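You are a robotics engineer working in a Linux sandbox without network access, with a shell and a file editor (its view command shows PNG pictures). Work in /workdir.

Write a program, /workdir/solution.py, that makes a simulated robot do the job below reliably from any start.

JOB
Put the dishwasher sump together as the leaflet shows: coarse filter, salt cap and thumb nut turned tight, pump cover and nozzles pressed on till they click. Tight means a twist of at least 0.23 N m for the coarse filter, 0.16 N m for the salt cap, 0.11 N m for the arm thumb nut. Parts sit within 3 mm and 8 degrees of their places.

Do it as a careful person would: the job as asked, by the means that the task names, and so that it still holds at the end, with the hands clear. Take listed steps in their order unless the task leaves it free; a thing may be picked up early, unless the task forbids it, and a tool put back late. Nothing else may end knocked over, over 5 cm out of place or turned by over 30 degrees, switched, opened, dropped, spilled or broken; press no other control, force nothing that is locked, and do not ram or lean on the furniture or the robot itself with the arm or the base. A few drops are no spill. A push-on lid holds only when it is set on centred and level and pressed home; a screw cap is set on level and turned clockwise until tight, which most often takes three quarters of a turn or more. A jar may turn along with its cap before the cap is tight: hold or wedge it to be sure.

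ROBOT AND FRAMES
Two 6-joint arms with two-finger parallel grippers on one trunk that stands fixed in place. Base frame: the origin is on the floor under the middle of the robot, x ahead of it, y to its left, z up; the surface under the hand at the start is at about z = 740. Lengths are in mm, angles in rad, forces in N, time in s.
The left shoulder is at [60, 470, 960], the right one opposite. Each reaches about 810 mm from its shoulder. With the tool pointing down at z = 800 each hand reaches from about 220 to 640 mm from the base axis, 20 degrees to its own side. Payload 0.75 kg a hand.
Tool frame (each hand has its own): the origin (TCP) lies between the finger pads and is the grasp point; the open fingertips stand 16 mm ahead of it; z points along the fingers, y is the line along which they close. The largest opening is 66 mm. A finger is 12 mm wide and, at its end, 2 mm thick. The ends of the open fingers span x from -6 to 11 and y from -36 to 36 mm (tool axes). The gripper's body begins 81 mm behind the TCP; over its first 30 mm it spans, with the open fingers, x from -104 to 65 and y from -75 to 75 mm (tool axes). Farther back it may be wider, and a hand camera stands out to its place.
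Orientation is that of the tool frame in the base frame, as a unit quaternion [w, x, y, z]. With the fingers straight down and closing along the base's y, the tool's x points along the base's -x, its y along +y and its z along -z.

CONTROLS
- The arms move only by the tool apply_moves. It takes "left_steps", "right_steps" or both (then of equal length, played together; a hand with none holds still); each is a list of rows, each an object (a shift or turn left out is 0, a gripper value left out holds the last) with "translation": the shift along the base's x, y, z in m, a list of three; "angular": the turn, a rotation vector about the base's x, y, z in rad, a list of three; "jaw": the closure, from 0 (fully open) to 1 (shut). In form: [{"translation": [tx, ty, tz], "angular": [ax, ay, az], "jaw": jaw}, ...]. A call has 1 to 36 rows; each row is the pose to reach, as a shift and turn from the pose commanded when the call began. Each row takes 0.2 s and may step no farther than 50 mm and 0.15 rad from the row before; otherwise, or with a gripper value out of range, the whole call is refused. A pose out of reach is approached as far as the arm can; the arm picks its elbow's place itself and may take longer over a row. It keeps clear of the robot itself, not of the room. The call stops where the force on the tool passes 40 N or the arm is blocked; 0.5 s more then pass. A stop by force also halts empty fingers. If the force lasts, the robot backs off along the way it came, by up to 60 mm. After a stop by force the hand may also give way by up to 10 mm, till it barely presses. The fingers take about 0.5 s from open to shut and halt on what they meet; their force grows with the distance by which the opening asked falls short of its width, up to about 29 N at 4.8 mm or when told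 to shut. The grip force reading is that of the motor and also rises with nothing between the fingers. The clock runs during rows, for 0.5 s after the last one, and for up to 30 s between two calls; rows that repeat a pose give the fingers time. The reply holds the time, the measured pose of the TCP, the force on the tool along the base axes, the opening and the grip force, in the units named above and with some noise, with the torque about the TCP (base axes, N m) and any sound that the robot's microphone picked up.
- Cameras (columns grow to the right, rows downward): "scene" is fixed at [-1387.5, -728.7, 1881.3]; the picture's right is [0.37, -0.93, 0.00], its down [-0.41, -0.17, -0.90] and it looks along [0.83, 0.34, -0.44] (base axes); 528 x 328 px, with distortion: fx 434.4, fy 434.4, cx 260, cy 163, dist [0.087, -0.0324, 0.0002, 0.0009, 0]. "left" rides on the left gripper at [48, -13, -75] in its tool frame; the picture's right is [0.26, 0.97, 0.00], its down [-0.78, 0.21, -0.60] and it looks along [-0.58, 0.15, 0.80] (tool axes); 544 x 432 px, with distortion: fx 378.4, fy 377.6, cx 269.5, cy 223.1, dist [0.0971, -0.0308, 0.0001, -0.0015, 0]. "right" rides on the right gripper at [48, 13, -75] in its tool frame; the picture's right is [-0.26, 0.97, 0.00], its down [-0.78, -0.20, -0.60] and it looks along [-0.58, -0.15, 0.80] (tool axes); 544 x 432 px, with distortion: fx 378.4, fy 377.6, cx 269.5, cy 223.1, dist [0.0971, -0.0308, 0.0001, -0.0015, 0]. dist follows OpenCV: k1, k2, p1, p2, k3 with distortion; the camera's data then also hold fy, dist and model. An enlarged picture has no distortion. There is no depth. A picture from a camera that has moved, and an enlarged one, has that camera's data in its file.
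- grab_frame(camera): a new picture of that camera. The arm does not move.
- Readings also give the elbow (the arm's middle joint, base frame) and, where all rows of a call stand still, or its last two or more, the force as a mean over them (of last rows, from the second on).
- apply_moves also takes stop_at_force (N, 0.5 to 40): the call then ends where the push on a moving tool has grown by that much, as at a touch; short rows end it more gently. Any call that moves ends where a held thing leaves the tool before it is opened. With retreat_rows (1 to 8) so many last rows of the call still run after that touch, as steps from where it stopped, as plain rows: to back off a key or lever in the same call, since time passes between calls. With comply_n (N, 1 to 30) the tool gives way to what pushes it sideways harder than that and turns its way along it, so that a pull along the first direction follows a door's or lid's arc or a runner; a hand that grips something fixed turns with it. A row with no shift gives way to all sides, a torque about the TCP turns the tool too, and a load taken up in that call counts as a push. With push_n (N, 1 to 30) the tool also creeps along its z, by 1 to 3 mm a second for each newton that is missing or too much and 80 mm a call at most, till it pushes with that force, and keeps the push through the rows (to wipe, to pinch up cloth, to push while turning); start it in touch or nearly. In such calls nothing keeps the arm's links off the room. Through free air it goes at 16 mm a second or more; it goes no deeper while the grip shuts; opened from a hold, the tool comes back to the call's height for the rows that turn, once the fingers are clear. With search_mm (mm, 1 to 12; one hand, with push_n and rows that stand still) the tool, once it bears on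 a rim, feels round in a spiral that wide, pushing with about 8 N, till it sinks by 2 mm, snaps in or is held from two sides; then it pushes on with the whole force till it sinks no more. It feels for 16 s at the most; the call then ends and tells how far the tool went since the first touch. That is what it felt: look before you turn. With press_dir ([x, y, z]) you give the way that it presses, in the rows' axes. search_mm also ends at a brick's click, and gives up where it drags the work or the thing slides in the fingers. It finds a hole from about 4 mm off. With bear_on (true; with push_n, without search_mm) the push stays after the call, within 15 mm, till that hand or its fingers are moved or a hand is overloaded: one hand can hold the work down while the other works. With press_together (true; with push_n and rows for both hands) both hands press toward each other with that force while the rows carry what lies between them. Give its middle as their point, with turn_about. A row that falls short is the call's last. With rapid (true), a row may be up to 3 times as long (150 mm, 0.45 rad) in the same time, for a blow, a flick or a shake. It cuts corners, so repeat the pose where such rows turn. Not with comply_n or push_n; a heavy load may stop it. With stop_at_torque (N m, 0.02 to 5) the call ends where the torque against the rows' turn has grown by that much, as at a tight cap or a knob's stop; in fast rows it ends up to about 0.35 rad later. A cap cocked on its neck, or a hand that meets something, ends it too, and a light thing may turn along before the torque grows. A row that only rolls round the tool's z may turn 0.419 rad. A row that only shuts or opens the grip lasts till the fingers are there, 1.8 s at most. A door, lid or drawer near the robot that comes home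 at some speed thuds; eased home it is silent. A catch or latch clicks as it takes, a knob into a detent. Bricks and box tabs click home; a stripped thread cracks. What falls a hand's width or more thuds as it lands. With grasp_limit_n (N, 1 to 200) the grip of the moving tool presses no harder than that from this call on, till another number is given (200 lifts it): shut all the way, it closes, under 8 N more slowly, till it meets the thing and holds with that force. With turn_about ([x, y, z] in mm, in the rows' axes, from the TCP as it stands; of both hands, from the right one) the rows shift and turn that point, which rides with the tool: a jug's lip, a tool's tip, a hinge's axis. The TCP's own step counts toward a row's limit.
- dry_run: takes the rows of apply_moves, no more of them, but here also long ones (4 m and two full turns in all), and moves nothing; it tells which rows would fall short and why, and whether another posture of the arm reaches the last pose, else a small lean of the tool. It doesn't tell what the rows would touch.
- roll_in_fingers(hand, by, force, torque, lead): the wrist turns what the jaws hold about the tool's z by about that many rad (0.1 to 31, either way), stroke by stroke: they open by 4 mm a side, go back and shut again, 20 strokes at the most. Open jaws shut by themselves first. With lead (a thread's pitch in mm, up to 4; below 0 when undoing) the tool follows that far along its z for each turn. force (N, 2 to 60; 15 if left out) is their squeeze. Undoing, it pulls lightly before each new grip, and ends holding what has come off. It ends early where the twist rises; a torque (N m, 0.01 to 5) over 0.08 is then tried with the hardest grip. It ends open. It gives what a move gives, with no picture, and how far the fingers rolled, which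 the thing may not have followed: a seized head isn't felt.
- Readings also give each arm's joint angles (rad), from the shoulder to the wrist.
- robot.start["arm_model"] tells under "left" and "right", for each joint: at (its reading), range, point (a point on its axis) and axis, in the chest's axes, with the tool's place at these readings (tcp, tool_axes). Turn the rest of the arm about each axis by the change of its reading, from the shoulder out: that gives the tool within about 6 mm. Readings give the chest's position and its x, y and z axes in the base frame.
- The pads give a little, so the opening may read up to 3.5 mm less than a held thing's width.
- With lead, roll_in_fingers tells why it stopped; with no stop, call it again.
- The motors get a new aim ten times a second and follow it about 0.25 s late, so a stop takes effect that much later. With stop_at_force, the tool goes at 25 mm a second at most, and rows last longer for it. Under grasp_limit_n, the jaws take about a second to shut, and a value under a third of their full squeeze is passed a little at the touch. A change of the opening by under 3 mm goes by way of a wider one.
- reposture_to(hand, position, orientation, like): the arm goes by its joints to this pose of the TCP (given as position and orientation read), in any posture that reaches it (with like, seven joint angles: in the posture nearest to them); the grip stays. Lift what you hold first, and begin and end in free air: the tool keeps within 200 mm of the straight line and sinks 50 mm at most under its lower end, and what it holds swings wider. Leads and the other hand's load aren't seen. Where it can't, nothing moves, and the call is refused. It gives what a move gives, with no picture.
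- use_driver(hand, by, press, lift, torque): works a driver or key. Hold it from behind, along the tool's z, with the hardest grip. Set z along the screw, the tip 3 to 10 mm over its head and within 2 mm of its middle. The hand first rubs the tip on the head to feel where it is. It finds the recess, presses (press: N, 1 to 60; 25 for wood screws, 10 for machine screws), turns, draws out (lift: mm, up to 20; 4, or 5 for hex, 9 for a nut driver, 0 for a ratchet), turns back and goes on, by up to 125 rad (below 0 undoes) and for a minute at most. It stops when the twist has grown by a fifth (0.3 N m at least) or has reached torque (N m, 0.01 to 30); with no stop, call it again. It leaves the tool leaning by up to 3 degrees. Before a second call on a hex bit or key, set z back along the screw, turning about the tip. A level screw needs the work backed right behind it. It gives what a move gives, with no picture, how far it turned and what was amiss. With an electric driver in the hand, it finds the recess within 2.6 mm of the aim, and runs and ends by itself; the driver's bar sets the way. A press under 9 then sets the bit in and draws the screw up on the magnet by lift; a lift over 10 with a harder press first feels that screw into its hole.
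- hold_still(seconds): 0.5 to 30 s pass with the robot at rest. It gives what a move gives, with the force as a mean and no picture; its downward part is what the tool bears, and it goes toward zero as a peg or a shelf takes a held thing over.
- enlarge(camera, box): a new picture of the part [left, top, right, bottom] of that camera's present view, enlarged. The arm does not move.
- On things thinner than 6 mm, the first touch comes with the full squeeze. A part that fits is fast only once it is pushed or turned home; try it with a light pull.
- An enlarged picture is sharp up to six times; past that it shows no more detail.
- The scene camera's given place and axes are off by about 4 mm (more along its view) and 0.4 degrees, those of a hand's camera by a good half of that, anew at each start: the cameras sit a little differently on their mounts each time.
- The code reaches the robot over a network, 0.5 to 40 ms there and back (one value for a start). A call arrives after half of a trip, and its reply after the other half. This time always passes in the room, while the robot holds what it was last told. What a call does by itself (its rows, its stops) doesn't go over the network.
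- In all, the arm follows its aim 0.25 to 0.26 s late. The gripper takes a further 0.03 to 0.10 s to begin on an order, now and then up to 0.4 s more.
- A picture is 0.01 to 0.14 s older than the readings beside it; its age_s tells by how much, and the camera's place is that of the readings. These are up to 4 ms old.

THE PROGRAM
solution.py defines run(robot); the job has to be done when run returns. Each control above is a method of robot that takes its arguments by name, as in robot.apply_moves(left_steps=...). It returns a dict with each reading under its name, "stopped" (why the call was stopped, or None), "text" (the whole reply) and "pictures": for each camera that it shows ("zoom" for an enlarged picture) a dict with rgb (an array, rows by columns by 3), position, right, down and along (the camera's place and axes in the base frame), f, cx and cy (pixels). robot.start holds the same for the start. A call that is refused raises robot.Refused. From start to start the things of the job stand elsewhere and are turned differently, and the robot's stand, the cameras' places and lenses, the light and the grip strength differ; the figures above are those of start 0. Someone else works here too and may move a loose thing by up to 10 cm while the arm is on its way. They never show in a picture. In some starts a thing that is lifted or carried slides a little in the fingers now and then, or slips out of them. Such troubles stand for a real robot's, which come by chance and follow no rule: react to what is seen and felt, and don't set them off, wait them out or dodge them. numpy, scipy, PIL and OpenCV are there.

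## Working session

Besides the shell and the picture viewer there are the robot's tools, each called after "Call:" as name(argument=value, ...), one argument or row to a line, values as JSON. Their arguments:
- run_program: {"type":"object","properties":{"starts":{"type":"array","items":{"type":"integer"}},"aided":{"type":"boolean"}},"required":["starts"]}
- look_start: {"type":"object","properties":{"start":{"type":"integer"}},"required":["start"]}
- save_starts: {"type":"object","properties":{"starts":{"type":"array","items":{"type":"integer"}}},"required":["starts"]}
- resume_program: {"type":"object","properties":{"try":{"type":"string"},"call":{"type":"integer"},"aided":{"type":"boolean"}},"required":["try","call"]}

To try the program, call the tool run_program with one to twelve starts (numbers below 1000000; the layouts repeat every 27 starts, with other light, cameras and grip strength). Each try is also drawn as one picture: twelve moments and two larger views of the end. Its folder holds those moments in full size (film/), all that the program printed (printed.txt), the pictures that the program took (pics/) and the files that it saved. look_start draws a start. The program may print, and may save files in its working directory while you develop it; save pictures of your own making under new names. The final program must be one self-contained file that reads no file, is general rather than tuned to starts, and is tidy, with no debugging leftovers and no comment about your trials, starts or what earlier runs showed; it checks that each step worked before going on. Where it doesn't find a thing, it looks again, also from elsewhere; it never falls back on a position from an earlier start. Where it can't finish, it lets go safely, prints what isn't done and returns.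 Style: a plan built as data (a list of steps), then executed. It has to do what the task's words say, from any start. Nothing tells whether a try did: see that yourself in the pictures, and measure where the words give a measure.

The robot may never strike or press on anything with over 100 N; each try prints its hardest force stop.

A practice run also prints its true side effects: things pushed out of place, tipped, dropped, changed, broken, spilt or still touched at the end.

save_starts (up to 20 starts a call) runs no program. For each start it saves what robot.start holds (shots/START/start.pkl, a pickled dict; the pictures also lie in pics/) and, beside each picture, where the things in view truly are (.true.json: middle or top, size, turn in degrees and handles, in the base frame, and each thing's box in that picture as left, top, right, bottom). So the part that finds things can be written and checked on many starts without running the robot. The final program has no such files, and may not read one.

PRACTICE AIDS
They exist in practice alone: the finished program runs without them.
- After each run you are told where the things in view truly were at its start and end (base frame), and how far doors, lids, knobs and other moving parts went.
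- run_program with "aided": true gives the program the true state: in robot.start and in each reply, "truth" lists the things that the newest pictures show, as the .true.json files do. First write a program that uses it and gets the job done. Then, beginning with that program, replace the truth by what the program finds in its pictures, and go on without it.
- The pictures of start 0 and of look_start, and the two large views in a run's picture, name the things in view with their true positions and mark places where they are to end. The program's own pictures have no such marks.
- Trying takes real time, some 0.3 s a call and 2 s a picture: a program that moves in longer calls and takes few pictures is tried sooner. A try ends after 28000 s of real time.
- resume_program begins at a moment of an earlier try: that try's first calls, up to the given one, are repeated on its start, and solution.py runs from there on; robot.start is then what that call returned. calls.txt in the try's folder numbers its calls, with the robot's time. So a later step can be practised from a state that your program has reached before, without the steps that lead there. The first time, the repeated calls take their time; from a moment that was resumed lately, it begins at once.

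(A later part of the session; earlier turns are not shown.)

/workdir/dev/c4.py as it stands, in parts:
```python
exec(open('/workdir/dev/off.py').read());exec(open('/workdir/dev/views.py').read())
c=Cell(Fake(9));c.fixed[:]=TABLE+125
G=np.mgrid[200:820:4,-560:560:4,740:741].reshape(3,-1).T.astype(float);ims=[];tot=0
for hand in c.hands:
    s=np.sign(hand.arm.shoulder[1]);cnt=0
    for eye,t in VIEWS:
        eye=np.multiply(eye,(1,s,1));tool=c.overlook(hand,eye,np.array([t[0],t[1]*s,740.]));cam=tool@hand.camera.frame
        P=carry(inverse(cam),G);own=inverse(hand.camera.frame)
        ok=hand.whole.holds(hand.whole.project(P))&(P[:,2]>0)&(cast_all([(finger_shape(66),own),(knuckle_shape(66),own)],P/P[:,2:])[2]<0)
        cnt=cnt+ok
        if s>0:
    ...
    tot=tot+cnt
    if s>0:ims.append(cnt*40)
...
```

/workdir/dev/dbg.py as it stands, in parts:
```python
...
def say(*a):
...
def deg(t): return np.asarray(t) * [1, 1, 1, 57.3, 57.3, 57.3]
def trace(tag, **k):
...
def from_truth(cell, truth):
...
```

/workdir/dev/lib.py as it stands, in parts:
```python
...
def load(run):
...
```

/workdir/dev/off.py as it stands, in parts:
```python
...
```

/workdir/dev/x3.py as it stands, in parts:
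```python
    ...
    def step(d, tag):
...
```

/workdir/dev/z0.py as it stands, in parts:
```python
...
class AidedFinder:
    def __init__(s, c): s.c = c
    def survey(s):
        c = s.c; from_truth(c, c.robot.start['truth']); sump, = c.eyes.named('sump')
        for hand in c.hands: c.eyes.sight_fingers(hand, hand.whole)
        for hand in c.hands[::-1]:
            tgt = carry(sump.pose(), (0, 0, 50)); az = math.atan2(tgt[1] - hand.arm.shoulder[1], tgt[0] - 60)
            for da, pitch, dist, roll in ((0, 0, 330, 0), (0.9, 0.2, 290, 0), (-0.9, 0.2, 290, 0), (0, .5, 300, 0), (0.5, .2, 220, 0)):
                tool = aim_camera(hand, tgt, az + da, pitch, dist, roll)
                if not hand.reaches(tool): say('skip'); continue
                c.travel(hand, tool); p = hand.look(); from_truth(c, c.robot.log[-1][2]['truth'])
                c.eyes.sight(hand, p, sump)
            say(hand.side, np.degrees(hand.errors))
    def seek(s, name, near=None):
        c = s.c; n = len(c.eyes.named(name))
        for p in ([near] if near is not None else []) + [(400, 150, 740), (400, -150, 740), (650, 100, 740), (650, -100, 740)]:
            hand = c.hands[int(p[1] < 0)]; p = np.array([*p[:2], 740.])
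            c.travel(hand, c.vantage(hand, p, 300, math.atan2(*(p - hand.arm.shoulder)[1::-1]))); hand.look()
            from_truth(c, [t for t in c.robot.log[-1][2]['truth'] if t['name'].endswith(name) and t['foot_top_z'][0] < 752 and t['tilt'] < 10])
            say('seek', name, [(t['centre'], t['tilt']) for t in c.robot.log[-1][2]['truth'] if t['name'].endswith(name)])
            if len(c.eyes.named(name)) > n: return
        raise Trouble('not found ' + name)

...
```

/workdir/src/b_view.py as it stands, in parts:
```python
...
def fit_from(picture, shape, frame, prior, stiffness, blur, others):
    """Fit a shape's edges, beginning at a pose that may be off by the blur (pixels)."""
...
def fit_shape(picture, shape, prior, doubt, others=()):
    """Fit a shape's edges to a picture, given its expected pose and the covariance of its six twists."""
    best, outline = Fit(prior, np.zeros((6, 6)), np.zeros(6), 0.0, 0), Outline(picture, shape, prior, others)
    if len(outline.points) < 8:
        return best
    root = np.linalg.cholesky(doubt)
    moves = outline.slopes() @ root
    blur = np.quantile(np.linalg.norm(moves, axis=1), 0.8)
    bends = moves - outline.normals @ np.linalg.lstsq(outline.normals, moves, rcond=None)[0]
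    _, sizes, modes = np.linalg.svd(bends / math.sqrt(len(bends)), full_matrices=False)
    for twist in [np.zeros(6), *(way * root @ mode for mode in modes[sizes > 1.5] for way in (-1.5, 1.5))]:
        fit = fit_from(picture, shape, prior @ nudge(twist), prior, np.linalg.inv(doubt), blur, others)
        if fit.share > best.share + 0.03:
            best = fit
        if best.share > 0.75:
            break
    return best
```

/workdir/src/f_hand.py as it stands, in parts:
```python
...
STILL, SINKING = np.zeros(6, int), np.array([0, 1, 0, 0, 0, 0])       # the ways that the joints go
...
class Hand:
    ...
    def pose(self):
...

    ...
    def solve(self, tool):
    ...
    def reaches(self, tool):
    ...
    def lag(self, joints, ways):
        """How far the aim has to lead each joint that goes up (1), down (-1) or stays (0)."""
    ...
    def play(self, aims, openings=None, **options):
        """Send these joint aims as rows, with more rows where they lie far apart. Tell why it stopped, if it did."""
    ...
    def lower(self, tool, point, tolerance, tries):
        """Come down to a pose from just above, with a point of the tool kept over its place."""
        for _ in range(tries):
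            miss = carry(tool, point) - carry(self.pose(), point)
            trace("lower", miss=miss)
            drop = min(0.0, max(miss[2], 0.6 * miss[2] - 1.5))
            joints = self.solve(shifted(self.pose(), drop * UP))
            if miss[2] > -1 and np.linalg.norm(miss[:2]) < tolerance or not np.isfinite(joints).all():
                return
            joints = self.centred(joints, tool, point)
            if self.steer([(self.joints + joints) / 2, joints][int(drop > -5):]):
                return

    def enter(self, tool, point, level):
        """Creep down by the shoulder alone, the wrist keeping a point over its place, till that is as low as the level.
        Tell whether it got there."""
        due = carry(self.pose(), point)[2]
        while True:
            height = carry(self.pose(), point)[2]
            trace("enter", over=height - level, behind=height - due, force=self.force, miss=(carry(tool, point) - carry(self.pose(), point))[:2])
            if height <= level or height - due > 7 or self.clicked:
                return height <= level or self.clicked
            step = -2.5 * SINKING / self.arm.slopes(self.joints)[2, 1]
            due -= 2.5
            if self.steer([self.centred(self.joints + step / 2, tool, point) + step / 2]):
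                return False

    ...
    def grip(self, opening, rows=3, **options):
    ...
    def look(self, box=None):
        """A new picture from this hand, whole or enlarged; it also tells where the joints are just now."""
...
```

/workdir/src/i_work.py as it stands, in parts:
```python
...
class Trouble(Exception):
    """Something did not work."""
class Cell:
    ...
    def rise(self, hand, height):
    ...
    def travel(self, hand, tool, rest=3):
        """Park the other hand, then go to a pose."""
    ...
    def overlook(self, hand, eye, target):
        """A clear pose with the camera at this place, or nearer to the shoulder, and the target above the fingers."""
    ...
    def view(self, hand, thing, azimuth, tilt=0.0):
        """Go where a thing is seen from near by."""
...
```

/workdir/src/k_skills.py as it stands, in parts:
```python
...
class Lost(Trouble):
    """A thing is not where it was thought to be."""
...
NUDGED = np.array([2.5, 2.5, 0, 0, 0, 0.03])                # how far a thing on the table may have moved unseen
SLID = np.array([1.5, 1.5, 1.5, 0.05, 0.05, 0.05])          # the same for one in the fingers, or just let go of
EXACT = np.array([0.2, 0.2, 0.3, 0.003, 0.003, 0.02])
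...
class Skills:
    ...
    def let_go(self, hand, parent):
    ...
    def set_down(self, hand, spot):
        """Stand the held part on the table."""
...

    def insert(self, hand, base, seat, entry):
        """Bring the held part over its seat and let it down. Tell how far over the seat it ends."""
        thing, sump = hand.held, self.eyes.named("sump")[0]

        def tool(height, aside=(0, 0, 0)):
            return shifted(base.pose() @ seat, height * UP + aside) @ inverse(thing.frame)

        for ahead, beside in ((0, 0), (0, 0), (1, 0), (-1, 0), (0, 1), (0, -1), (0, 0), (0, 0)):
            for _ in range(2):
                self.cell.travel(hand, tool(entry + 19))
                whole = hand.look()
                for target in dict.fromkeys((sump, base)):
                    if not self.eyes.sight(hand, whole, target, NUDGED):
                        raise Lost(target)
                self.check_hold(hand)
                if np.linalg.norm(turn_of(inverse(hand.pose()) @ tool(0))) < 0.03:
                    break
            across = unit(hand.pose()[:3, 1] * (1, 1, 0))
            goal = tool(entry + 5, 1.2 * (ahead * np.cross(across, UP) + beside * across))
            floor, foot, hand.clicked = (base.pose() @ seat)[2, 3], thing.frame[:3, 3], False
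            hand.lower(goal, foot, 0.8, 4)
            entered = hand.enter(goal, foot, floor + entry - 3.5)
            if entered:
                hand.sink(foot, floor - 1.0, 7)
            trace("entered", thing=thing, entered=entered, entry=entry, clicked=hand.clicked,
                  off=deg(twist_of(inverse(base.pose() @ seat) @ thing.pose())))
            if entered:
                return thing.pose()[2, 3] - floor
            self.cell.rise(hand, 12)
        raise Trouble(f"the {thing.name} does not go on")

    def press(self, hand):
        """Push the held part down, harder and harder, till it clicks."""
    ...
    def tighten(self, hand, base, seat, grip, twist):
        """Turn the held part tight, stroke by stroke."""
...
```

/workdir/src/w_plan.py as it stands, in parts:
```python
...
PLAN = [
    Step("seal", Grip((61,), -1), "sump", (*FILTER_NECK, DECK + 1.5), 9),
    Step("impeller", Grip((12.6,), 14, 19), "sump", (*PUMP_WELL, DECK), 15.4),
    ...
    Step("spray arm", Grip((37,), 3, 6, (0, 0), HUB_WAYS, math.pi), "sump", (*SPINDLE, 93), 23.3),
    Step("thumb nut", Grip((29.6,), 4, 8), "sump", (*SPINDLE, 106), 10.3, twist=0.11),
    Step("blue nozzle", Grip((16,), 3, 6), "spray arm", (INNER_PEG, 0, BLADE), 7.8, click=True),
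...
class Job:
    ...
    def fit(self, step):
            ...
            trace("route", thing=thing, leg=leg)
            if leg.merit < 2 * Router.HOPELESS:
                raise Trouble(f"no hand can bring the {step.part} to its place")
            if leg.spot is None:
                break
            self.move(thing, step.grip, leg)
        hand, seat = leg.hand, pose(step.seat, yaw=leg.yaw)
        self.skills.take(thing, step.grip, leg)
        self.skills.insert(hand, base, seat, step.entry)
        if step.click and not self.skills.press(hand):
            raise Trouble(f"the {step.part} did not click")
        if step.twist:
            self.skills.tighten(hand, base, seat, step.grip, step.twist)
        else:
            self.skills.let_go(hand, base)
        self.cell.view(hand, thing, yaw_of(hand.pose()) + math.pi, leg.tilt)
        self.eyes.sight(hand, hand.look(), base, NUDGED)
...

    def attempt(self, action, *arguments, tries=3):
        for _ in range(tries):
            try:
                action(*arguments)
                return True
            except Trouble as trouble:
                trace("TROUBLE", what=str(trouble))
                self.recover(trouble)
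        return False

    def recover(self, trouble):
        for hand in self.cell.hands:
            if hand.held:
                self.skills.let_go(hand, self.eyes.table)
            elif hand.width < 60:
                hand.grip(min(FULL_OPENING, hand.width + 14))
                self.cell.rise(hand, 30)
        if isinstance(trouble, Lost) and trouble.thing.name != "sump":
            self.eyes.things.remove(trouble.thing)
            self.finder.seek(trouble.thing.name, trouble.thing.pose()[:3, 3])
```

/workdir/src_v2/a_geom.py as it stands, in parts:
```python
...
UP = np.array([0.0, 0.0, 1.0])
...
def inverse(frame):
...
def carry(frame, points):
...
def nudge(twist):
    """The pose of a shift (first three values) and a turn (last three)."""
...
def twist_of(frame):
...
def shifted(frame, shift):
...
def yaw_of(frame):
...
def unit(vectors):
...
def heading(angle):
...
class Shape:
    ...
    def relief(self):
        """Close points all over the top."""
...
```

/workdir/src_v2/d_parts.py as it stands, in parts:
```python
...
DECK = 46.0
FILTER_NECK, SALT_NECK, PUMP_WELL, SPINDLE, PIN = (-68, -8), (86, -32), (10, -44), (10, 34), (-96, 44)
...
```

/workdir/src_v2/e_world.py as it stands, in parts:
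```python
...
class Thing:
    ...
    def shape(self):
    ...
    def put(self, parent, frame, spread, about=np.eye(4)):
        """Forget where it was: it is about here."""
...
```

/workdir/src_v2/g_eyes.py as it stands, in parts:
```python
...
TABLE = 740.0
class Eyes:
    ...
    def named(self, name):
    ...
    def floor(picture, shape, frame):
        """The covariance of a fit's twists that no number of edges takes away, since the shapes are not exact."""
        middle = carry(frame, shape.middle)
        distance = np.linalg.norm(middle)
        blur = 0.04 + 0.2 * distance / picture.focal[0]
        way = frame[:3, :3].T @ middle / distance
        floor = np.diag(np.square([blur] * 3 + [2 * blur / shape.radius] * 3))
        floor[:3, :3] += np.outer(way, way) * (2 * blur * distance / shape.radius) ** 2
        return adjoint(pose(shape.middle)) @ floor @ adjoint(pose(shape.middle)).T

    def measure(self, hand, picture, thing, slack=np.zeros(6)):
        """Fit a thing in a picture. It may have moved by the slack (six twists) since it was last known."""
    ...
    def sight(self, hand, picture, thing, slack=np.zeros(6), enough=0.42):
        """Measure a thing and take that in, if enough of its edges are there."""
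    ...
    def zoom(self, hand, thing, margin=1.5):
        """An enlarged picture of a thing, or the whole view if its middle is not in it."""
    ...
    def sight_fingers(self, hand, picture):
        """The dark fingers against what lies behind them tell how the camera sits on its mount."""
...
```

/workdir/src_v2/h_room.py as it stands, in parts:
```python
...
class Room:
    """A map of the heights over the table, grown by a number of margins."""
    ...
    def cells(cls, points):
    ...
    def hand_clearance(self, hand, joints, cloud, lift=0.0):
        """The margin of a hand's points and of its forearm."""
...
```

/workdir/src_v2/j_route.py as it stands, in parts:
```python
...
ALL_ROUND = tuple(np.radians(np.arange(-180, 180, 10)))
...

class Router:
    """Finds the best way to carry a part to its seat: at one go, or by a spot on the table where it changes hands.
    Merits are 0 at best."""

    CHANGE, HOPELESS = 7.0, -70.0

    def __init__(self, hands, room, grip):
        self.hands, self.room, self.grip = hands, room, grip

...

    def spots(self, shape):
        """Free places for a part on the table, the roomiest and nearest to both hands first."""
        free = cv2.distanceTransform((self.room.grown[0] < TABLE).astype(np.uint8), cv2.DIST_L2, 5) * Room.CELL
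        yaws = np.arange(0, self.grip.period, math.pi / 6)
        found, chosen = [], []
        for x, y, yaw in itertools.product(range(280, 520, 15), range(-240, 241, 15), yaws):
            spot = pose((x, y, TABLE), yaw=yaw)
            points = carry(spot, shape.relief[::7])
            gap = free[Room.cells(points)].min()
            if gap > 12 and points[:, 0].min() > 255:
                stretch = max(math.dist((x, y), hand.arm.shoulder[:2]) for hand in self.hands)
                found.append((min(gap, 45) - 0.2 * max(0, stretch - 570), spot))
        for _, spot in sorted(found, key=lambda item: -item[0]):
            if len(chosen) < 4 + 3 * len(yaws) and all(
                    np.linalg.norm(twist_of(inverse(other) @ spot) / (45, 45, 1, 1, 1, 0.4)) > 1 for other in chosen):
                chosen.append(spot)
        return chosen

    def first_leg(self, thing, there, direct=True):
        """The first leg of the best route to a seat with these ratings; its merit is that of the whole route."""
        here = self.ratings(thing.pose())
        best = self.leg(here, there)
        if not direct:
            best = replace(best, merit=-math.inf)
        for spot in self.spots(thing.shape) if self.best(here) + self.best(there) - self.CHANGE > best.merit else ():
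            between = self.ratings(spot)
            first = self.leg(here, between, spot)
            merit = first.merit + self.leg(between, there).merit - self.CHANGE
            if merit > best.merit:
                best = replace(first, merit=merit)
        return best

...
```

View /workdir/m.png

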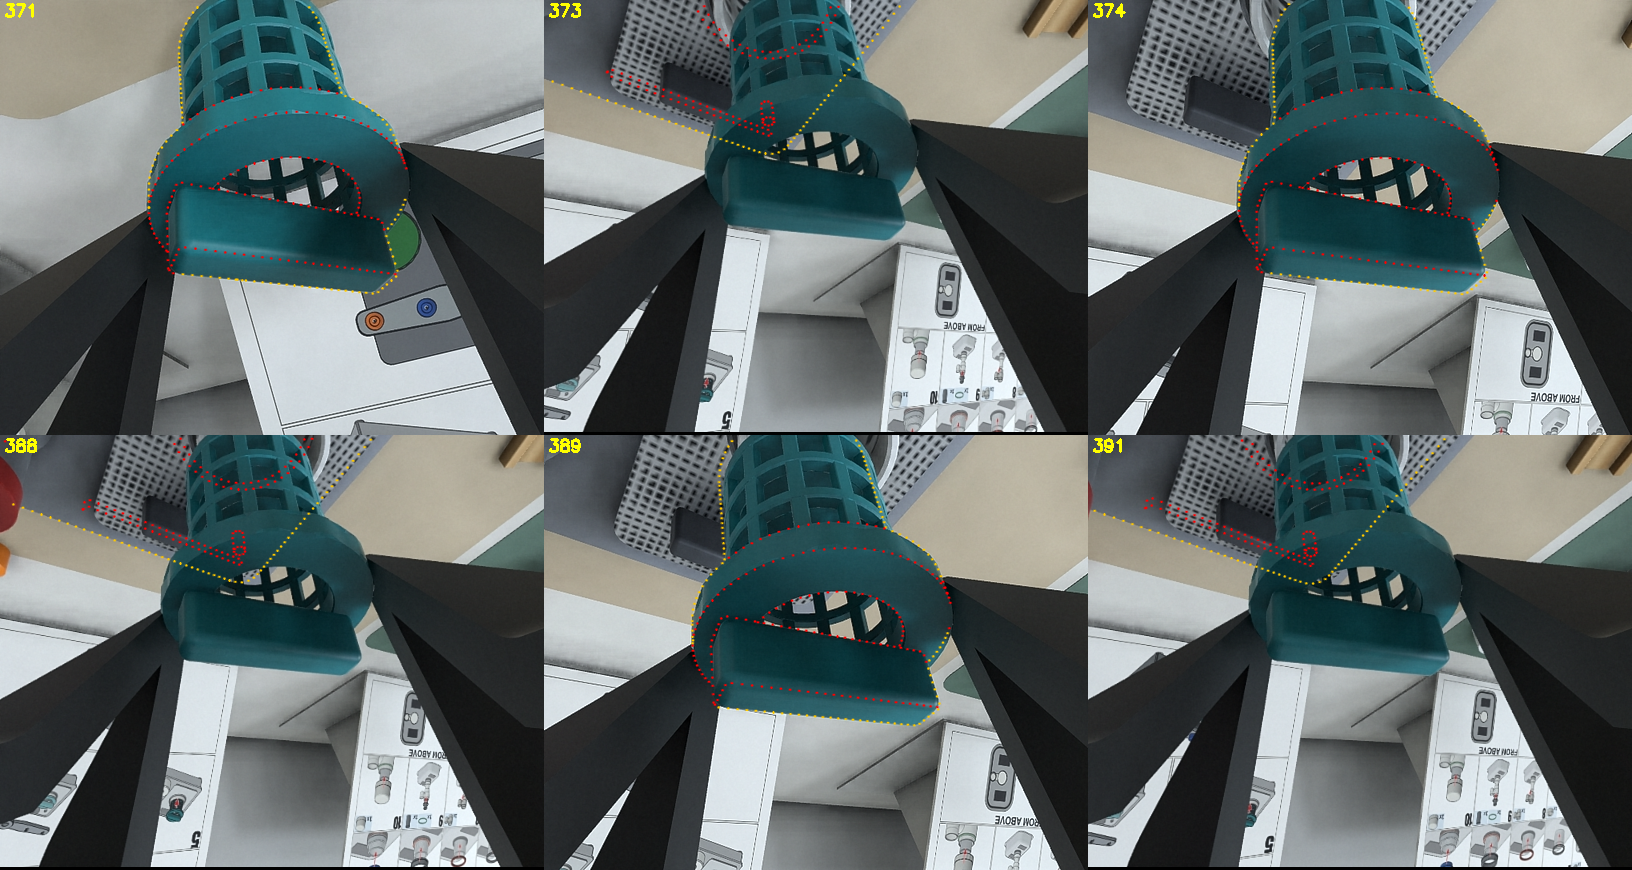

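```bash
cd /workdir && grep -h "truth \(pump impeller\|sump seal\|flat screen\|fine filter\|bearing\)" runs/025_start[49]/trace.txt | cut -c1-90 | head -10; python3 - <<'EOF'
import pickle
for n in (0,1,2,9,22):
    s=pickle.load(open(f'/workdir/shots/{n}/start.pkl','rb'));print(n,list(s['pictures']),s['chest position'],s['arm_model']['left']['point'][1],[round(x) for x in s['pictures'][list(s['pictures'])[0]]['position']])
EOF
cat > dev/views.py <<'EOF'
VIEWS = [((330, 170, 1130), (500, 20)), ((290, 40, 1100), (340, 30)), ((370, 110, 1110), (280, 130)), ((260, 300, 1110), (340, 250)),
         ((390, 330, 1120), (270, 300)), ((330, 500, 1110), (330, 340)), ((440, 490, 1110), (480, 300)),
         ((560, 400, 1110), (620, 280)), ((420, 240, 1140), (520, 380)), ((560, 130, 1110), (640, 40)), ((480, 300, 1060), (560, 20))]
EOF
python3 dev/c4.py
```

```text
[55] truth sump seal [524.0, 72.0, 788.0] [786.0, 790.0] -108.00 0
[84] truth pump impeller [478.0, 0.0, 799.0] [786.0, 812.0] -137.00 0
[131] truth flat screen [532.0, 71.0, 800.0] [790.0, 810.0] -98.00 0
[195] truth fine filter [524.0, 72.0, 779.0] [750.0, 808.0] 22.00 0
[364] truth bearing ring [551.0, -14.0, 828.0] [824.0, 833.0] 139.00 0
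[50] truth sump seal [517.0, 153.0, 788.0] [786.0, 790.0] -90.00 0
[134] truth pump impeller [481.0, 75.0, 799.0] [786.0, 812.0] 32.00 0
[162] truth flat screen [525.0, 153.0, 800.0] [790.0, 810.0] -91.00 0
[221] truth fine filter [517.0, 153.0, 779.0] [750.0, 808.0] -162.00 0
[484] truth bearing ring [550.0, 68.0, 828.0] [824.0, 833.0] 171.00 0
0 ['scene', 'right', 'left'] [-0.0, 0.0, 959.9] [60.0, 470.0, 0.0] [-1388, -729, 1881]
1 ['scene', 'right', 'left'] [-0.2, 0.0, 960.1] [60.0, 470.0, 0.0] [-140, 15, 1490]
2 ['scene', 'right', 'left'] [-0.1, -0.2, 960.0] [60.0, 470.0, 0.0] [-35, 1603, 1408]
9 ['scene', 'right', 'left'] [0.1, -0.2, 959.9] [60.0, 470.0, 0.0] [-1073, -888, 1871]
22 ['scene', 'right', 'left'] [0.0, -0.2, 959.8] [60.0, 470.0, 0.0] [66, -1200, 1794]
[-46.  16.  69.  -3.  90.   4.] [ 330.  170. 1130.] 454.0 1041.0
[-54.  39.  42. -16. 108. -42.] [ 290.   40. 1100.] 453.0 994.0
[-58.  39.  41.  15. 120.  86.] [ 370.  110. 1110.] 412.0 998.0
[-38.  -4. 102.  -2.  93.   8.] [ 260.  300. 1110.] 397.0 1009.0
[-14.  21.  77. -22. 120. -19.] [ 390.  330. 1120.] 536.0 1012.0
[ 17.   4. 101. -26. 108.   6.] [ 330.  500. 1110.] 485.0 996.0
[ 13.  23.  74. -33. 109.   2.] [ 440.  490. 1110.] 597.0 997.0
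[-15.  38.  39.   7. 102.  77.] [ 560.  400. 1110.] 647.0 1012.0
[-29.  28.  50.   5. 116. -33.] [ 420.  240. 1140.] 578.0 1039.0
[-25.  39.  47. -32.  69. -91.] [ 560.  130. 1110.] 643.0 996.0
[-17.  30.  63. -27.  89.  39.] [ 480.  300. 1060.] 604.0 971.0
```

View /workdir/m.png

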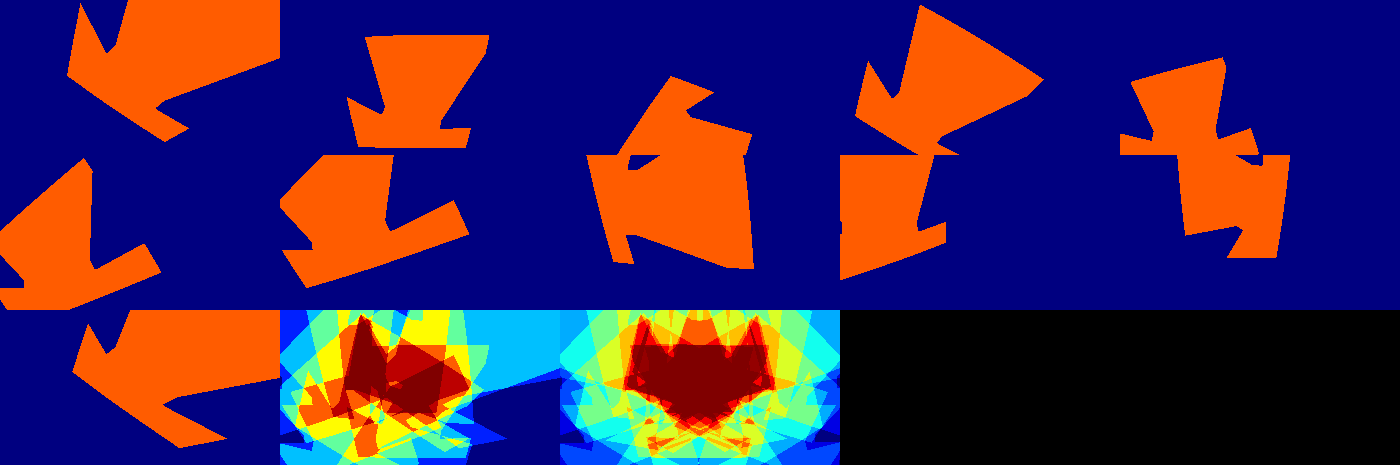

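```bash
cd /workdir && cat > dev/ed.py <<'EOF'
def sub(path, old, new):
    s=open(path).read(); assert s.count(old)==1,(path,old[:60],s.count(old)); open(path,'w').write(s.replace(old,new))
def between(path, a, b, new):
    s=open(path).read(); i=s.index(a); j=s.index(b,i) if b else len(s); open(path,'w').write(s[:i]+new+s[j:])
EOF
python3 - <<'EOF'
exec(open('/workdir/dev/ed.py').read())
between('src/b_view.py','    for twist in [np.zeros(6), *(way',None,'''    starts = [(prior, min(blur, 3))] + [(prior, blur)] * int(blur > 3)
    starts += [(prior @ nudge(way * root @ mode), blur) for mode in modes[sizes > 1.5] for way in (-1.5, 1.5)]
    for frame, reach in starts:
        fit = fit_from(picture, shape, frame, prior, np.linalg.inv(doubt), reach, others)
        if fit.count and (not best.count or fit.share > best.share + 0.05 + 4 / fit.count):
            best = fit
        if best.share > 0.8:
            break
    return best
''')
sub('src/g_eyes.py',"[2 * blur / shape.radius] * 3","[2 * blur / shape.radius + 0.012 * (shape.radius < 70)] * 3")
sub('src/f_hand.py','''        for _ in range(tries):
            miss = carry(tool, point)''','''        slack = (self.joints + self.lag(self.joints, SINKING) - self.aim)[1]
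        if slack > 0.006:
            self.play([self.aim + (slack - 0.002) * SINKING] * 2)
        for _ in range(tries):
            miss = carry(tool, point)''')
sub('src/f_hand.py','''    def enter(self, tool, point, level):
        """Creep down by the shoulder alone, the wrist keeping a point over its place, till that is as low as the level.
        Tell whether it got there."""''','''    def enter(self, tool, point, rim, level):
        """Creep down by the shoulder alone, the wrist keeping a point over its place, past a rim to a level.
        Tell whether it got there."""''')
sub('src/f_hand.py',"height - due > 7 or","height - due > (7 if height < rim + 2.5 else 14) or")
sub('src/k_skills.py',"hand.enter(goal, foot, floor + entry - 3.5)","hand.enter(goal, foot, floor + entry, floor + max(entry - 3.5, 1.5))")
sub('src/k_skills.py',"            if entered:\n                hand.sink","            if entered and entry:\n                hand.sink")
sub('src/k_skills.py',"for ahead, beside in ((0, 0), (0, 0), (1, 0), (-1, 0), (0, 1), (0, -1), (0, 0), (0, 0)):","for attempt, stray in enumerate([0, 0] + [1.3] * 5 + [2.5] * 7):")
sub('src/k_skills.py','''            across = unit(hand.pose()[:3, 1] * (1, 1, 0))
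            goal = tool(entry + 5, 1.2 * (ahead * np.cross(across, UP) + beside * across))
''','''            goal = tool(entry + 5, stray * heading(2.4 * attempt))
''')
sub('src/k_skills.py','''    def insert(self''','''    def put_away(self, hand):
        """Stand the held part on the roomiest spot that the hand reaches as it holds it."""
        room, cloud, options = self.cell.room(), self.cell.cloud(hand), []
        for spot, yaw in itertools.product(free_spots(room, hand.held.shape, [hand], math.pi), ALL_ROUND):
            tool = spot @ pose(yaw=yaw) @ inverse(hand.held.frame)
            if hand.reaches(tool) and hand.reaches(shifted(tool, 30 * UP)):
                joints = hand.solve(tool)
                options.append((room.hand_clearance(hand, joints, cloud, 4) - abs(joints[5]), spot @ pose(yaw=yaw)))
        if not options:
            raise Trouble(f"there is no room to put the {hand.held.name} down")
        self.set_down(hand, max(options, key=lambda option: option[0])[1])

    def insert(self''')
s=open('src/j_route.py').read()
i,j=s.index('    def spots('),s.index('    def first_leg(')
s=s[:i]+s[j:]
s=s.replace("self.spots(thing.shape) if self.best(here) + self.best(there) - self.CHANGE > best.merit else ():","spots:")
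s=s.replace("        for spot in spots:","""        hopeful = self.best(here) + self.best(there) - self.CHANGE > best.merit
        for spot in free_spots(self.room, thing.shape, self.hands, self.grip.period) if hopeful else ():""")
s=s.replace("class Router:",'''def free_spots(room, shape, hands, period):
    """Free places for a part on the table, the roomiest and nearest to the hands first."""
    free = cv2.distanceTransform((room.grown[0] < TABLE).astype(np.uint8), cv2.DIST_L2, 5) * Room.CELL
    yaws = np.arange(0, period if shape.radius > 60 else 0.1, math.pi / 6)
    found, chosen = [], []
    for x, y, yaw in itertools.product(range(280, 520, 15), range(-240, 241, 15), yaws):
        spot = pose((x, y, TABLE), yaw=yaw)
        points = carry(spot, shape.relief[::7])
        gap = free[Room.cells(points)].min()
        if gap > 12 and points[:, 0].min() > 255:
            stretch = max(math.dist((x, y), hand.arm.shoulder[:2]) for hand in hands)
            found.append((min(gap, 45) - 0.2 * max(0, stretch - 570), spot))
    for _, spot in sorted(found, key=lambda item: -item[0]):
        if len(chosen) < 4 + 3 * len(yaws) and all(
                np.linalg.norm(twist_of(inverse(other) @ spot) / (45, 45, 1, 1, 1, 0.4)) > 1 for other in chosen):
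            chosen.append(spot)
    return chosen


class Router:''')
open('src/j_route.py','w').write(s)
sub('src/w_plan.py','(*FILTER_NECK, DECK + 1.5), 9)','(*FILTER_NECK, DECK), 10.5)')
sub('src/w_plan.py','(*SPINDLE, 106), 10.3,','(*SPINDLE, 116.4), 0,')
between('src/w_plan.py','        self.skills.insert(hand','    def attempt(','''        over = self.skills.insert(hand, base, seat, step.entry)
        if step.click and not self.skills.press(hand):
            raise Trouble(f"the {step.part} did not click")
        if step.twist:
            self.skills.tighten(hand, base, seat, step.grip, step.twist)
        else:
            self.skills.let_go(hand, base)
        self.confirm(hand, thing, base, step, felt=step.click or step.twist or over < 3)
        self.fitted[step] = thing

    def confirm(self, hand, thing, base, step, felt):
        """See that a part sits on its seat. Where it was felt to get there, only a clear sight speaks against that."""
        self.cell.view(hand, thing, yaw_of(hand.pose()) + math.pi, math.acos(min(1.0, -hand.pose()[2, 2])))
        self.eyes.sight(hand, hand.look(), base, NUDGED)
        picture = self.eyes.zoom(hand, thing)
        free = self.eyes.measure(hand, picture, thing, SLID)
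        found = inverse(base.pose()) @ hand.camera.pose() @ free.frame
        seat = pose((*step.seat[:2], thing.frame[2, 3] if step.twist else step.seat[2]), yaw=yaw_of(found))
        thing.put(base, seat, EXACT)
        home = self.eyes.measure(hand, picture, thing)
        off = twist_of(inverse(seat) @ found)
        trace("seated", thing=thing, free=free.share, off=deg(off), home=home.share, felt=bool(felt))
        trace("truth", thing=thing)
        if max(free.share, home.share) < 0.35:
            raise Lost(thing)
        if (np.linalg.norm(off.reshape(2, 3), axis=1) > (2.8, 0.1)).any() and (not felt or free.share > home.share + 0.15):
            thing.put(base, found, SLID)
            raise Trouble(f"the {step.part} does not sit right")

''')
sub('src/w_plan.py','''            if hand.held:
                self.skills.let_go(hand, self.eyes.table)
''','''            if hand.held and hand.width > hand.clasp - 4:
                self.cell.rise(hand, 30)
                self.skills.put_away(hand)
            elif hand.held:
                self.skills.let_go(hand, self.eyes.table)
''')
between('dev/z0.py','    def survey','    def seek','''    def survey(s):
        c = s.c; from_truth(c, c.robot.start['truth']); sump, = c.eyes.named('sump'); truths = []
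        fixed = c.fixed.copy(); c.fixed[:] = TABLE + 125
        for hand in c.hands: c.eyes.sight_fingers(hand, hand.whole)
        for hand in c.hands[::-1]:
            side = (1, np.sign(hand.arm.shoulder[1]), 1)
            for eye, t in VIEWS:
                c.travel(hand, c.overlook(hand, np.multiply(eye, side), np.multiply((*t, TABLE), side)), 2); p = hand.look()
                truths += c.robot.log[-1][2]['truth']; c.robot.log[-1][2]['survey'] = (hand.side, hand.joints, hand.width)
                if c.eyes.measure(hand, p, sump).count > 150: c.eyes.sight(hand, p, sump, enough=0.62)
        c.fixed = fixed; from_truth(c, truths)
        for hand in c.hands: say(hand.side, np.degrees(hand.errors))
''')
EOF
./mk.sh dev/views.py dev/z0.py; timeout 500 python3 dev/c1.py 22 | tail -20 | cut -c1-150
```

```text
22 DRAG[-37.   0.]R3 [oran R33 -17] flat L33(-16)w70 16+6s
```

Call:
run_program(
  starts=[9,22,1,4,3,12],
  aided=true,
)

```text
start 9: the program ran to its end; ended at 1042 s after 783 calls; force stops 1, the hardest at 40 N; side effects: dw nut is still touched; picture: runs/026_start9/film.png
truly, at the start (base frame, mm): dishwasher sump middle [525.0, 85.0, 798.0], turned -90.0 degrees; sump seal middle [418.0, 256.0, 751.0], turned -87.0 degrees; flat screen middle [575.0, 313.0, 750.0], turned -98.0 degrees; fine filter middle [325.0, 313.0, 769.0], turned -151.0 degrees; pump impeller middle [389.0, 154.0, 753.0], turned 25.0 degrees; spray arm middle [310.0, 95.0, 750.0], turned -90.0 degrees; coarse filter middle [580.0, -135.0, 773.0], turned 96.0 degrees; pump cover middle [380.0, 21.0, 756.0], turned -105.0 degrees; salt cap middle [474.0, -136.0, 750.0], turned 163.0 degrees; arm thumb nut middle [370.0, -147.0, 749.0], turned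 121.0 degrees; orange nozzle middle [345.0, -98.0, 749.0], turned 79.0 degrees; blue nozzle middle [524.0, -62.0, 747.0], turned 97.0 degrees; orange nozzle middle [401.0, 81.0, 749.0], turned -20.0 degrees; yellow baby bottle middle [400.0, -255.0, 796.0], turned -90.0 degrees; bottle teat middle [315.0, -250.0, 758.0], turned -90.0 degrees; green baby bottle middle [485.0, -255.0, 796.0], turned -90.0 degrees
truly, at the end (base frame, mm): dishwasher sump middle [495.0, 86.0, 798.0], turned -90.0 degrees; flat screen middle [495.0, 154.0, 800.0], turned -90.0 degrees; spray arm middle [529.0, 76.0, 842.0], turned -90.0 degrees; coarse filter middle [487.0, 154.0, 795.0], turned -57.0 degrees; pump cover middle [451.0, 76.0, 802.0], turned -90.0 degrees; salt cap middle [463.0, 0.0, 798.0], turned 179.0 degrees; arm thumb nut middle [529.0, 76.0, 858.0], turned -29.0 degrees; sump leaflet middle [758.0, 63.0, 873.0], turned -90.0 degrees; seal rest middle [416.0, 253.0, 744.0], turned -87.0 degrees; vent insert middle [315.0, -475.0, 749.0], turned -90.0 degrees; pink collar middle [410.0, -455.0, 749.0], turned -90.0 degrees; yellow baby bottle middle [400.0, -255.0, 796.0], turned -90.0 degrees; pink baby bottle middle [570.0, -255.0, 796.0], turned -90.0 degrees; green baby bottle middle [485.0, -255.0, 796.0], turned -90.0 degrees; yellow collar middle [410.0, -370.0, 749.0], turned -90.0 degrees; vent insert middle [315.0, -541.0, 749.0], turned -90.0 degrees
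ion.py", line 1019, in check
    raise Trouble(f"the {hand.side} arm was stopped: {stopped}")
<run_path>.Trouble: the left arm was stopped: stopped in row 5 (left hand): the force on the tool passed its limit at 40 N (the readings are from after the stop); the commanded pose is now the measured one

start 22: the program ran to its end; ended at 1157 s after 858 calls; force stops 1, the hardest at 40 N; side effects: dw nut is still touched; picture: runs/026_start22/film.png
truly, at the start (base frame, mm): dishwasher sump middle [525.0, -65.0, 798.0], turned -90.0 degrees; sump seal middle [415.0, 159.0, 751.0], turned -65.0 degrees; flat screen middle [579.0, 148.0, 750.0], turned -35.0 degrees; fine filter middle [304.0, 220.0, 769.0], turned 8.0 degrees; pump impeller middle [691.0, -340.0, 753.0], turned 81.0 degrees; bearing ring middle [340.0, -320.0, 744.0], turned -26.0 degrees; spray arm middle [310.0, -55.0, 750.0], turned -90.0 degrees; coarse filter middle [632.0, -248.0, 773.0], turned 48.0 degrees; pump cover middle [472.0, -258.0, 756.0], turned -54.0 degrees; salt cap middle [341.0, -241.0, 750.0], turned 129.0 degrees; arm thumb nut middle [275.0, -346.0, 749.0], turned 101.0 degrees; blue nozzle middle [369.0, -1.0, 747.0], turned -29.0 degrees; orange nozzle middle [640.0, -81.0, 749.0], turned -146.0 degrees; blue nozzle middle [356.0, 63.0, 747.0], turned -142.0 degrees; orange nozzle middle [265.0, -105.0, 749.0], turned 33.0 degrees; seal rest middle [415.0, 159.0, 744.0], turned -65.0 degrees
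truly, at the end (base frame, mm): dishwasher sump middle [479.0, -81.0, 798.0], turned -97.0 degrees; flat screen middle [487.0, -14.0, 800.0], turned -97.0 degrees; fine filter middle [480.0, -13.0, 779.0], turned 3.0 degrees; bearing ring middle [511.0, -95.0, 828.0], turned -1.0 degrees; spray arm middle [511.0, -95.0, 842.0], turned -97.0 degrees; coarse filter middle [479.0, -13.0, 795.0], turned -95.0 degrees; pump cover middle [434.0, -85.0, 802.0], turned -38.0 degrees; salt cap middle [436.0, -162.0, 798.0], turned 117.0 degrees; arm thumb nut middle [511.0, -96.0, 859.0], turned -52.0 degrees; blue nozzle middle [369.0, -1.0, 747.0], turned -29.0 degrees; orange nozzle middle [357.0, 33.0, 749.0], turned -119.0 degrees; orange nozzle middle [265.0, -105.0, 749.0], turned 33.0 degrees; sump leaflet middle [803.0, -90.0, 873.0], turned -90.0 degrees; seal rest middle [411.0, 156.0, 744.0], turned -66.0 degrees; green baby bottle middle [485.0, -405.0, 796.0], turned -90.0 degrees; upturned half bowl middle [460.0, 485.0, 793.0], turned -90.0 degrees
n.py", line 1019, in check
    raise Trouble(f"the {hand.side} arm was stopped: {stopped}")
<run_path>.Trouble: the right arm was stopped: stopped in row 4 (right hand): the force on the tool passed its limit at 40 N (the readings are from after the stop); the commanded pose is now the measured one

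start 1: the program ran to its end; ended at 1042 s after 766 calls; force stops 1, the hardest at 50 N; side effects: dw arm is still touched; dw nut is still touched; picture: runs/026_start1/film.png
truly, at the start (base frame, mm): dishwasher sump middle [519.0, -60.0, 798.0], turned -84.0 degrees; sump seal middle [431.0, 188.0, 751.0], turned -90.0 degrees; flat screen middle [578.0, 138.0, 750.0], turned -100.0 degrees; fine filter middle [310.0, 244.0, 769.0], turned 95.0 degrees; pump impeller middle [477.0, -233.0, 753.0], turned -132.0 degrees; bearing ring middle [316.0, -108.0, 744.0], turned -59.0 degrees; spray arm middle [391.0, -65.0, 750.0], turned -91.0 degrees; coarse filter middle [594.0, -257.0, 773.0], turned 69.0 degrees; pump cover middle [457.0, -305.0, 756.0], turned -77.0 degrees; salt cap middle [361.0, -308.0, 750.0], turned -141.0 degrees; arm thumb nut middle [284.0, -308.0, 749.0], turned 69.0 degrees; blue nozzle middle [240.0, -31.0, 747.0], turned 62.0 degrees; orange nozzle middle [390.0, 98.0, 749.0], turned -104.0 degrees; blue nozzle middle [306.0, -196.0, 747.0], turned 168.0 degrees; orange nozzle middle [331.0, 76.0, 749.0], turned -13.0 degrees; seal rest middle [431.0, 188.0, 744.0], turned -90.0 degrees
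truly, at the end (base frame, mm): dishwasher sump middle [346.0, -71.0, 798.0], turned -124.0 degrees; flat screen middle [384.0, -15.0, 800.0], turned -125.0 degrees; fine filter middle [378.0, -10.0, 779.0], turned 63.0 degrees; bearing ring middle [368.0, -98.0, 829.0], turned -115.0 degrees; spray arm middle [369.0, -98.0, 843.0], turned -129.0 degrees; coarse filter middle [377.0, -10.0, 795.0], turned -127.0 degrees; pump cover middle [304.0, -54.0, 802.0], turned -4.0 degrees; salt cap middle [271.0, -124.0, 798.0], turned 146.0 degrees; arm thumb nut middle [368.0, -98.0, 859.0], turned 114.0 degrees; blue nozzle middle [240.0, -31.0, 747.0], turned 62.0 degrees; orange nozzle middle [390.0, 98.0, 749.0], turned -104.0 degrees; blue nozzle middle [306.0, -196.0, 747.0], turned 168.0 degrees; orange nozzle middle [331.0, 76.0, 749.0], turned -13.0 degrees; seal rest middle [430.0, 187.0, 744.0], turned -91.0 degrees; upturned half bowl middle [460.0, 485.0, 793.0], turned -90.0 degrees; dip tube middle [395.0, 347.0, 774.0], turned -90.0 degrees
.py", line 1019, in check
    raise Trouble(f"the {hand.side} arm was stopped: {stopped}")
<run_path>.Trouble: the right arm was stopped: stopped in row 14 (right hand): the force on the tool passed its limit at 50 N (the readings are from after the stop); the commanded pose is now the measured one

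start 4: the program ran to its end; ended at 771 s after 562 calls; force stops 0; side effects: none; picture: runs/026_start4/film.png
truly, at the start (base frame, mm): dishwasher sump middle [523.0, 4.0, 798.0], turned -98.0 degrees; sump seal middle [397.0, 222.0, 751.0], turned -95.0 degrees; flat screen middle [545.0, 195.0, 750.0], turned -90.0 degrees; fine filter middle [316.0, 213.0, 769.0], turned 26.0 degrees; pump impeller middle [322.0, -172.0, 753.0], turned -132.0 degrees; bearing ring middle [455.0, -164.0, 744.0], turned 150.0 degrees; spray arm middle [310.0, -5.0, 750.0], turned -90.0 degrees; coarse filter middle [594.0, -283.0, 773.0], turned -10.0 degrees; pump cover middle [484.0, -234.0, 756.0], turned -27.0 degrees; salt cap middle [370.0, -249.0, 750.0], turned -108.0 degrees; arm thumb nut middle [257.0, -163.0, 749.0], turned 107.0 degrees; blue nozzle middle [494.0, 280.0, 747.0], turned -138.0 degrees; blue nozzle middle [384.0, -6.0, 747.0], turned -108.0 degrees; orange nozzle middle [371.0, 43.0, 749.0], turned -26.0 degrees; trap cup middle [393.0, 317.0, 764.0], turned -90.0 degrees; seal rest middle [397.0, 222.0, 744.0], turned -95.0 degrees
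truly, at the end (base frame, mm): dishwasher sump middle [523.0, 7.0, 798.0], turned -98.0 degrees; sump seal middle [524.0, 75.0, 788.0], turned -108.0 degrees; flat screen middle [532.0, 74.0, 800.0], turned -98.0 degrees; fine filter middle [525.0, 75.0, 779.0], turned 22.0 degrees; bearing ring middle [556.0, -7.0, 828.0], turned 33.0 degrees; spray arm middle [556.0, -7.0, 842.0], turned -95.0 degrees; coarse filter middle [524.0, 75.0, 795.0], turned 155.0 degrees; pump cover middle [478.0, 3.0, 802.0], turned 4.0 degrees; salt cap middle [480.0, -74.0, 798.0], turned -117.0 degrees; outlet pipe middle [310.0, 355.0, 777.0], turned -90.0 degrees; dip tube middle [395.0, 397.0, 774.0], turned -90.0 degrees; upturned half bowl middle [460.0, 535.0, 793.0], turned -90.0 degrees; trap cup middle [393.0, 317.0, 764.0], turned -90.0 degrees; yellow baby bottle middle [400.0, -355.0, 796.0], turned -90.0 degrees; trap body middle [485.0, 361.0, 777.0], turned -90.0 degrees; green baby bottle middle [485.0, -355.0, 796.0], turned -90.0 degrees
failed thumb nut

start 3: the program ran to its end; ended at 254 s after 166 calls; force stops 0; side effects: none; picture: runs/026_start3/film.png
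truly, at the start (base frame, mm): dishwasher sump middle [565.0, 51.0, 798.0], turned -101.0 degrees; sump seal middle [382.0, 313.0, 751.0], turned -91.0 degrees; flat screen middle [526.0, 288.0, 750.0], turned 146.0 degrees; fine filter middle [291.0, 338.0, 769.0], turned 111.0 degrees; pump impeller middle [289.0, -148.0, 753.0], turned -6.0 degrees; bearing ring middle [263.0, 72.0, 744.0], turned 31.0 degrees; spray arm middle [329.0, 141.0, 750.0], turned -91.0 degrees; coarse filter middle [695.0, -191.0, 773.0], turned 9.0 degrees; pump cover middle [507.0, -135.0, 756.0], turned 24.0 degrees; salt cap middle [381.0, -105.0, 750.0], turned -121.0 degrees; arm thumb nut middle [309.0, -91.0, 749.0], turned 90.0 degrees; blue nozzle middle [417.0, 77.0, 747.0], turned -112.0 degrees; orange nozzle middle [435.0, 165.0, 749.0], turned -176.0 degrees; blue nozzle middle [274.0, 4.0, 747.0], turned -97.0 degrees; orange nozzle middle [377.0, -3.0, 749.0], turned 64.0 degrees; yellow baby bottle middle [400.0, -255.0, 796.0], turned -90.0 degrees
truly, at the end (base frame, mm): dishwasher sump middle [570.0, 46.0, 798.0], turned -103.0 degrees; flat screen middle [586.0, 111.0, 800.0], turned -104.0 degrees; fine filter middle [291.0, 338.0, 769.0], turned 111.0 degrees; pump impeller middle [525.0, 46.0, 799.0], turned 18.0 degrees; bearing ring middle [263.0, 72.0, 744.0], turned 31.0 degrees; spray arm middle [329.0, 141.0, 750.0], turned -91.0 degrees; coarse filter middle [695.0, -191.0, 773.0], turned 9.0 degrees; pump cover middle [507.0, -135.0, 756.0], turned 24.0 degrees; salt cap middle [381.0, -105.0, 750.0], turned -121.0 degrees; arm thumb nut middle [309.0, -91.0, 749.0], turned 90.0 degrees; orange nozzle middle [435.0, 165.0, 749.0], turned -176.0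 degrees; pink baby bottle middle [570.0, -255.0, 796.0], turned -90.0 degrees; green baby bottle middle [485.0, -255.0, 796.0], turned -90.0 degrees; yellow baby bottle middle [400.0, -255.0, 796.0], turned -90.0 degrees; outlet pipe middle [310.0, 455.0, 777.0], turned -90.0 degrees; trap cup middle [393.0, 417.0, 764.0], turned -90.0 degrees
 "solution.py", line 1610, in recover
    self.finder.seek(trouble.thing.name, trouble.thing.pose()[:3, 3])
    ~~~~~~~~~~~~~~~~^^^^^^^^^^^^^^^^^^^^^^^^^^^^^^^^^^^^^^^^^^^^^^^^^
  File "solution.py", line 1714, in seek
    raise Trouble('not found ' + name)
<run_path>.Trouble: not found flat screen

start 12: the program ran to its end; ended at 716 s after 511 calls; force stops 1, the hardest at 40 N; side effects: dw salt is still touched; picture: runs/026_start12/film.png
truly, at the start (base frame, mm): dishwasher sump middle [575.0, 85.0, 798.0], turned -90.0 degrees; sump seal middle [417.0, 320.0, 751.0], turned -63.0 degrees; flat screen middle [634.0, 285.0, 750.0], turned -75.0 degrees; fine filter middle [440.0, 40.0, 769.0], turned -25.0 degrees; pump impeller middle [557.0, -101.0, 753.0], turned -85.0 degrees; bearing ring middle [324.0, -76.0, 744.0], turned -175.0 degrees; spray arm middle [369.0, 126.0, 750.0], turned -92.0 degrees; coarse filter middle [648.0, -165.0, 773.0], turned 75.0 degrees; pump cover middle [530.0, -171.0, 756.0], turned 179.0 degrees; salt cap middle [445.0, -130.0, 750.0], turned -90.0 degrees; arm thumb nut middle [305.0, 86.0, 749.0], turned -79.0 degrees; blue nozzle middle [412.0, -42.0, 747.0], turned 143.0 degrees; orange nozzle middle [675.0, 181.0, 749.0], turned -166.0 degrees; blue nozzle middle [503.0, -106.0, 747.0], turned 161.0 degrees; orange nozzle middle [359.0, -198.0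, 749.0], turned -72.0 degrees; yellow baby bottle middle [450.0, -255.0, 796.0], turned -90.0 degrees
truly, at the end (base frame, mm): dishwasher sump middle [474.0, -20.0, 798.0], turned -98.0 degrees; flat screen middle [483.0, 48.0, 800.0], turned -98.0 degrees; fine filter middle [475.0, 49.0, 779.0], turned -10.0 degrees; bearing ring middle [324.0, -76.0, 744.0], turned -175.0 degrees; spray arm middle [369.0, 126.0, 750.0], turned -92.0 degrees; coarse filter middle [648.0, -165.0, 773.0], turned 75.0 degrees; pump cover middle [429.0, -24.0, 802.0], turned -28.0 degrees; salt cap middle [430.0, -101.0, 799.0], turned 83.0 degrees; arm thumb nut middle [305.0, 86.0, 749.0], turned -79.0 degrees; blue nozzle middle [391.0, -45.0, 747.0], turned 125.0 degrees; blue nozzle middle [491.0, -146.0, 747.0], turned -110.0 degrees; yellow baby bottle middle [450.0, -255.0, 796.0], turned -90.0 degrees; bottle teat middle [365.0, -250.0, 758.0], turned -90.0 degrees; green baby bottle middle [535.0, -255.0, 796.0], turned -90.0 degrees; bottle teat middle [365.0, -318.0, 758.0], turned -90.0 degrees; pink baby bottle middle [620.0, -255.0, 796.0], turned -90.0 degrees
on.py", line 1019, in check
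    raise Trouble(f"the {hand.side} arm was stopped: {stopped}")
<run_path>.Trouble: the left arm was stopped: stopped in row 18 (left hand): the force on the tool passed its limit at 40 N (the readings are from after the stop); the commanded pose is now the measured one
```

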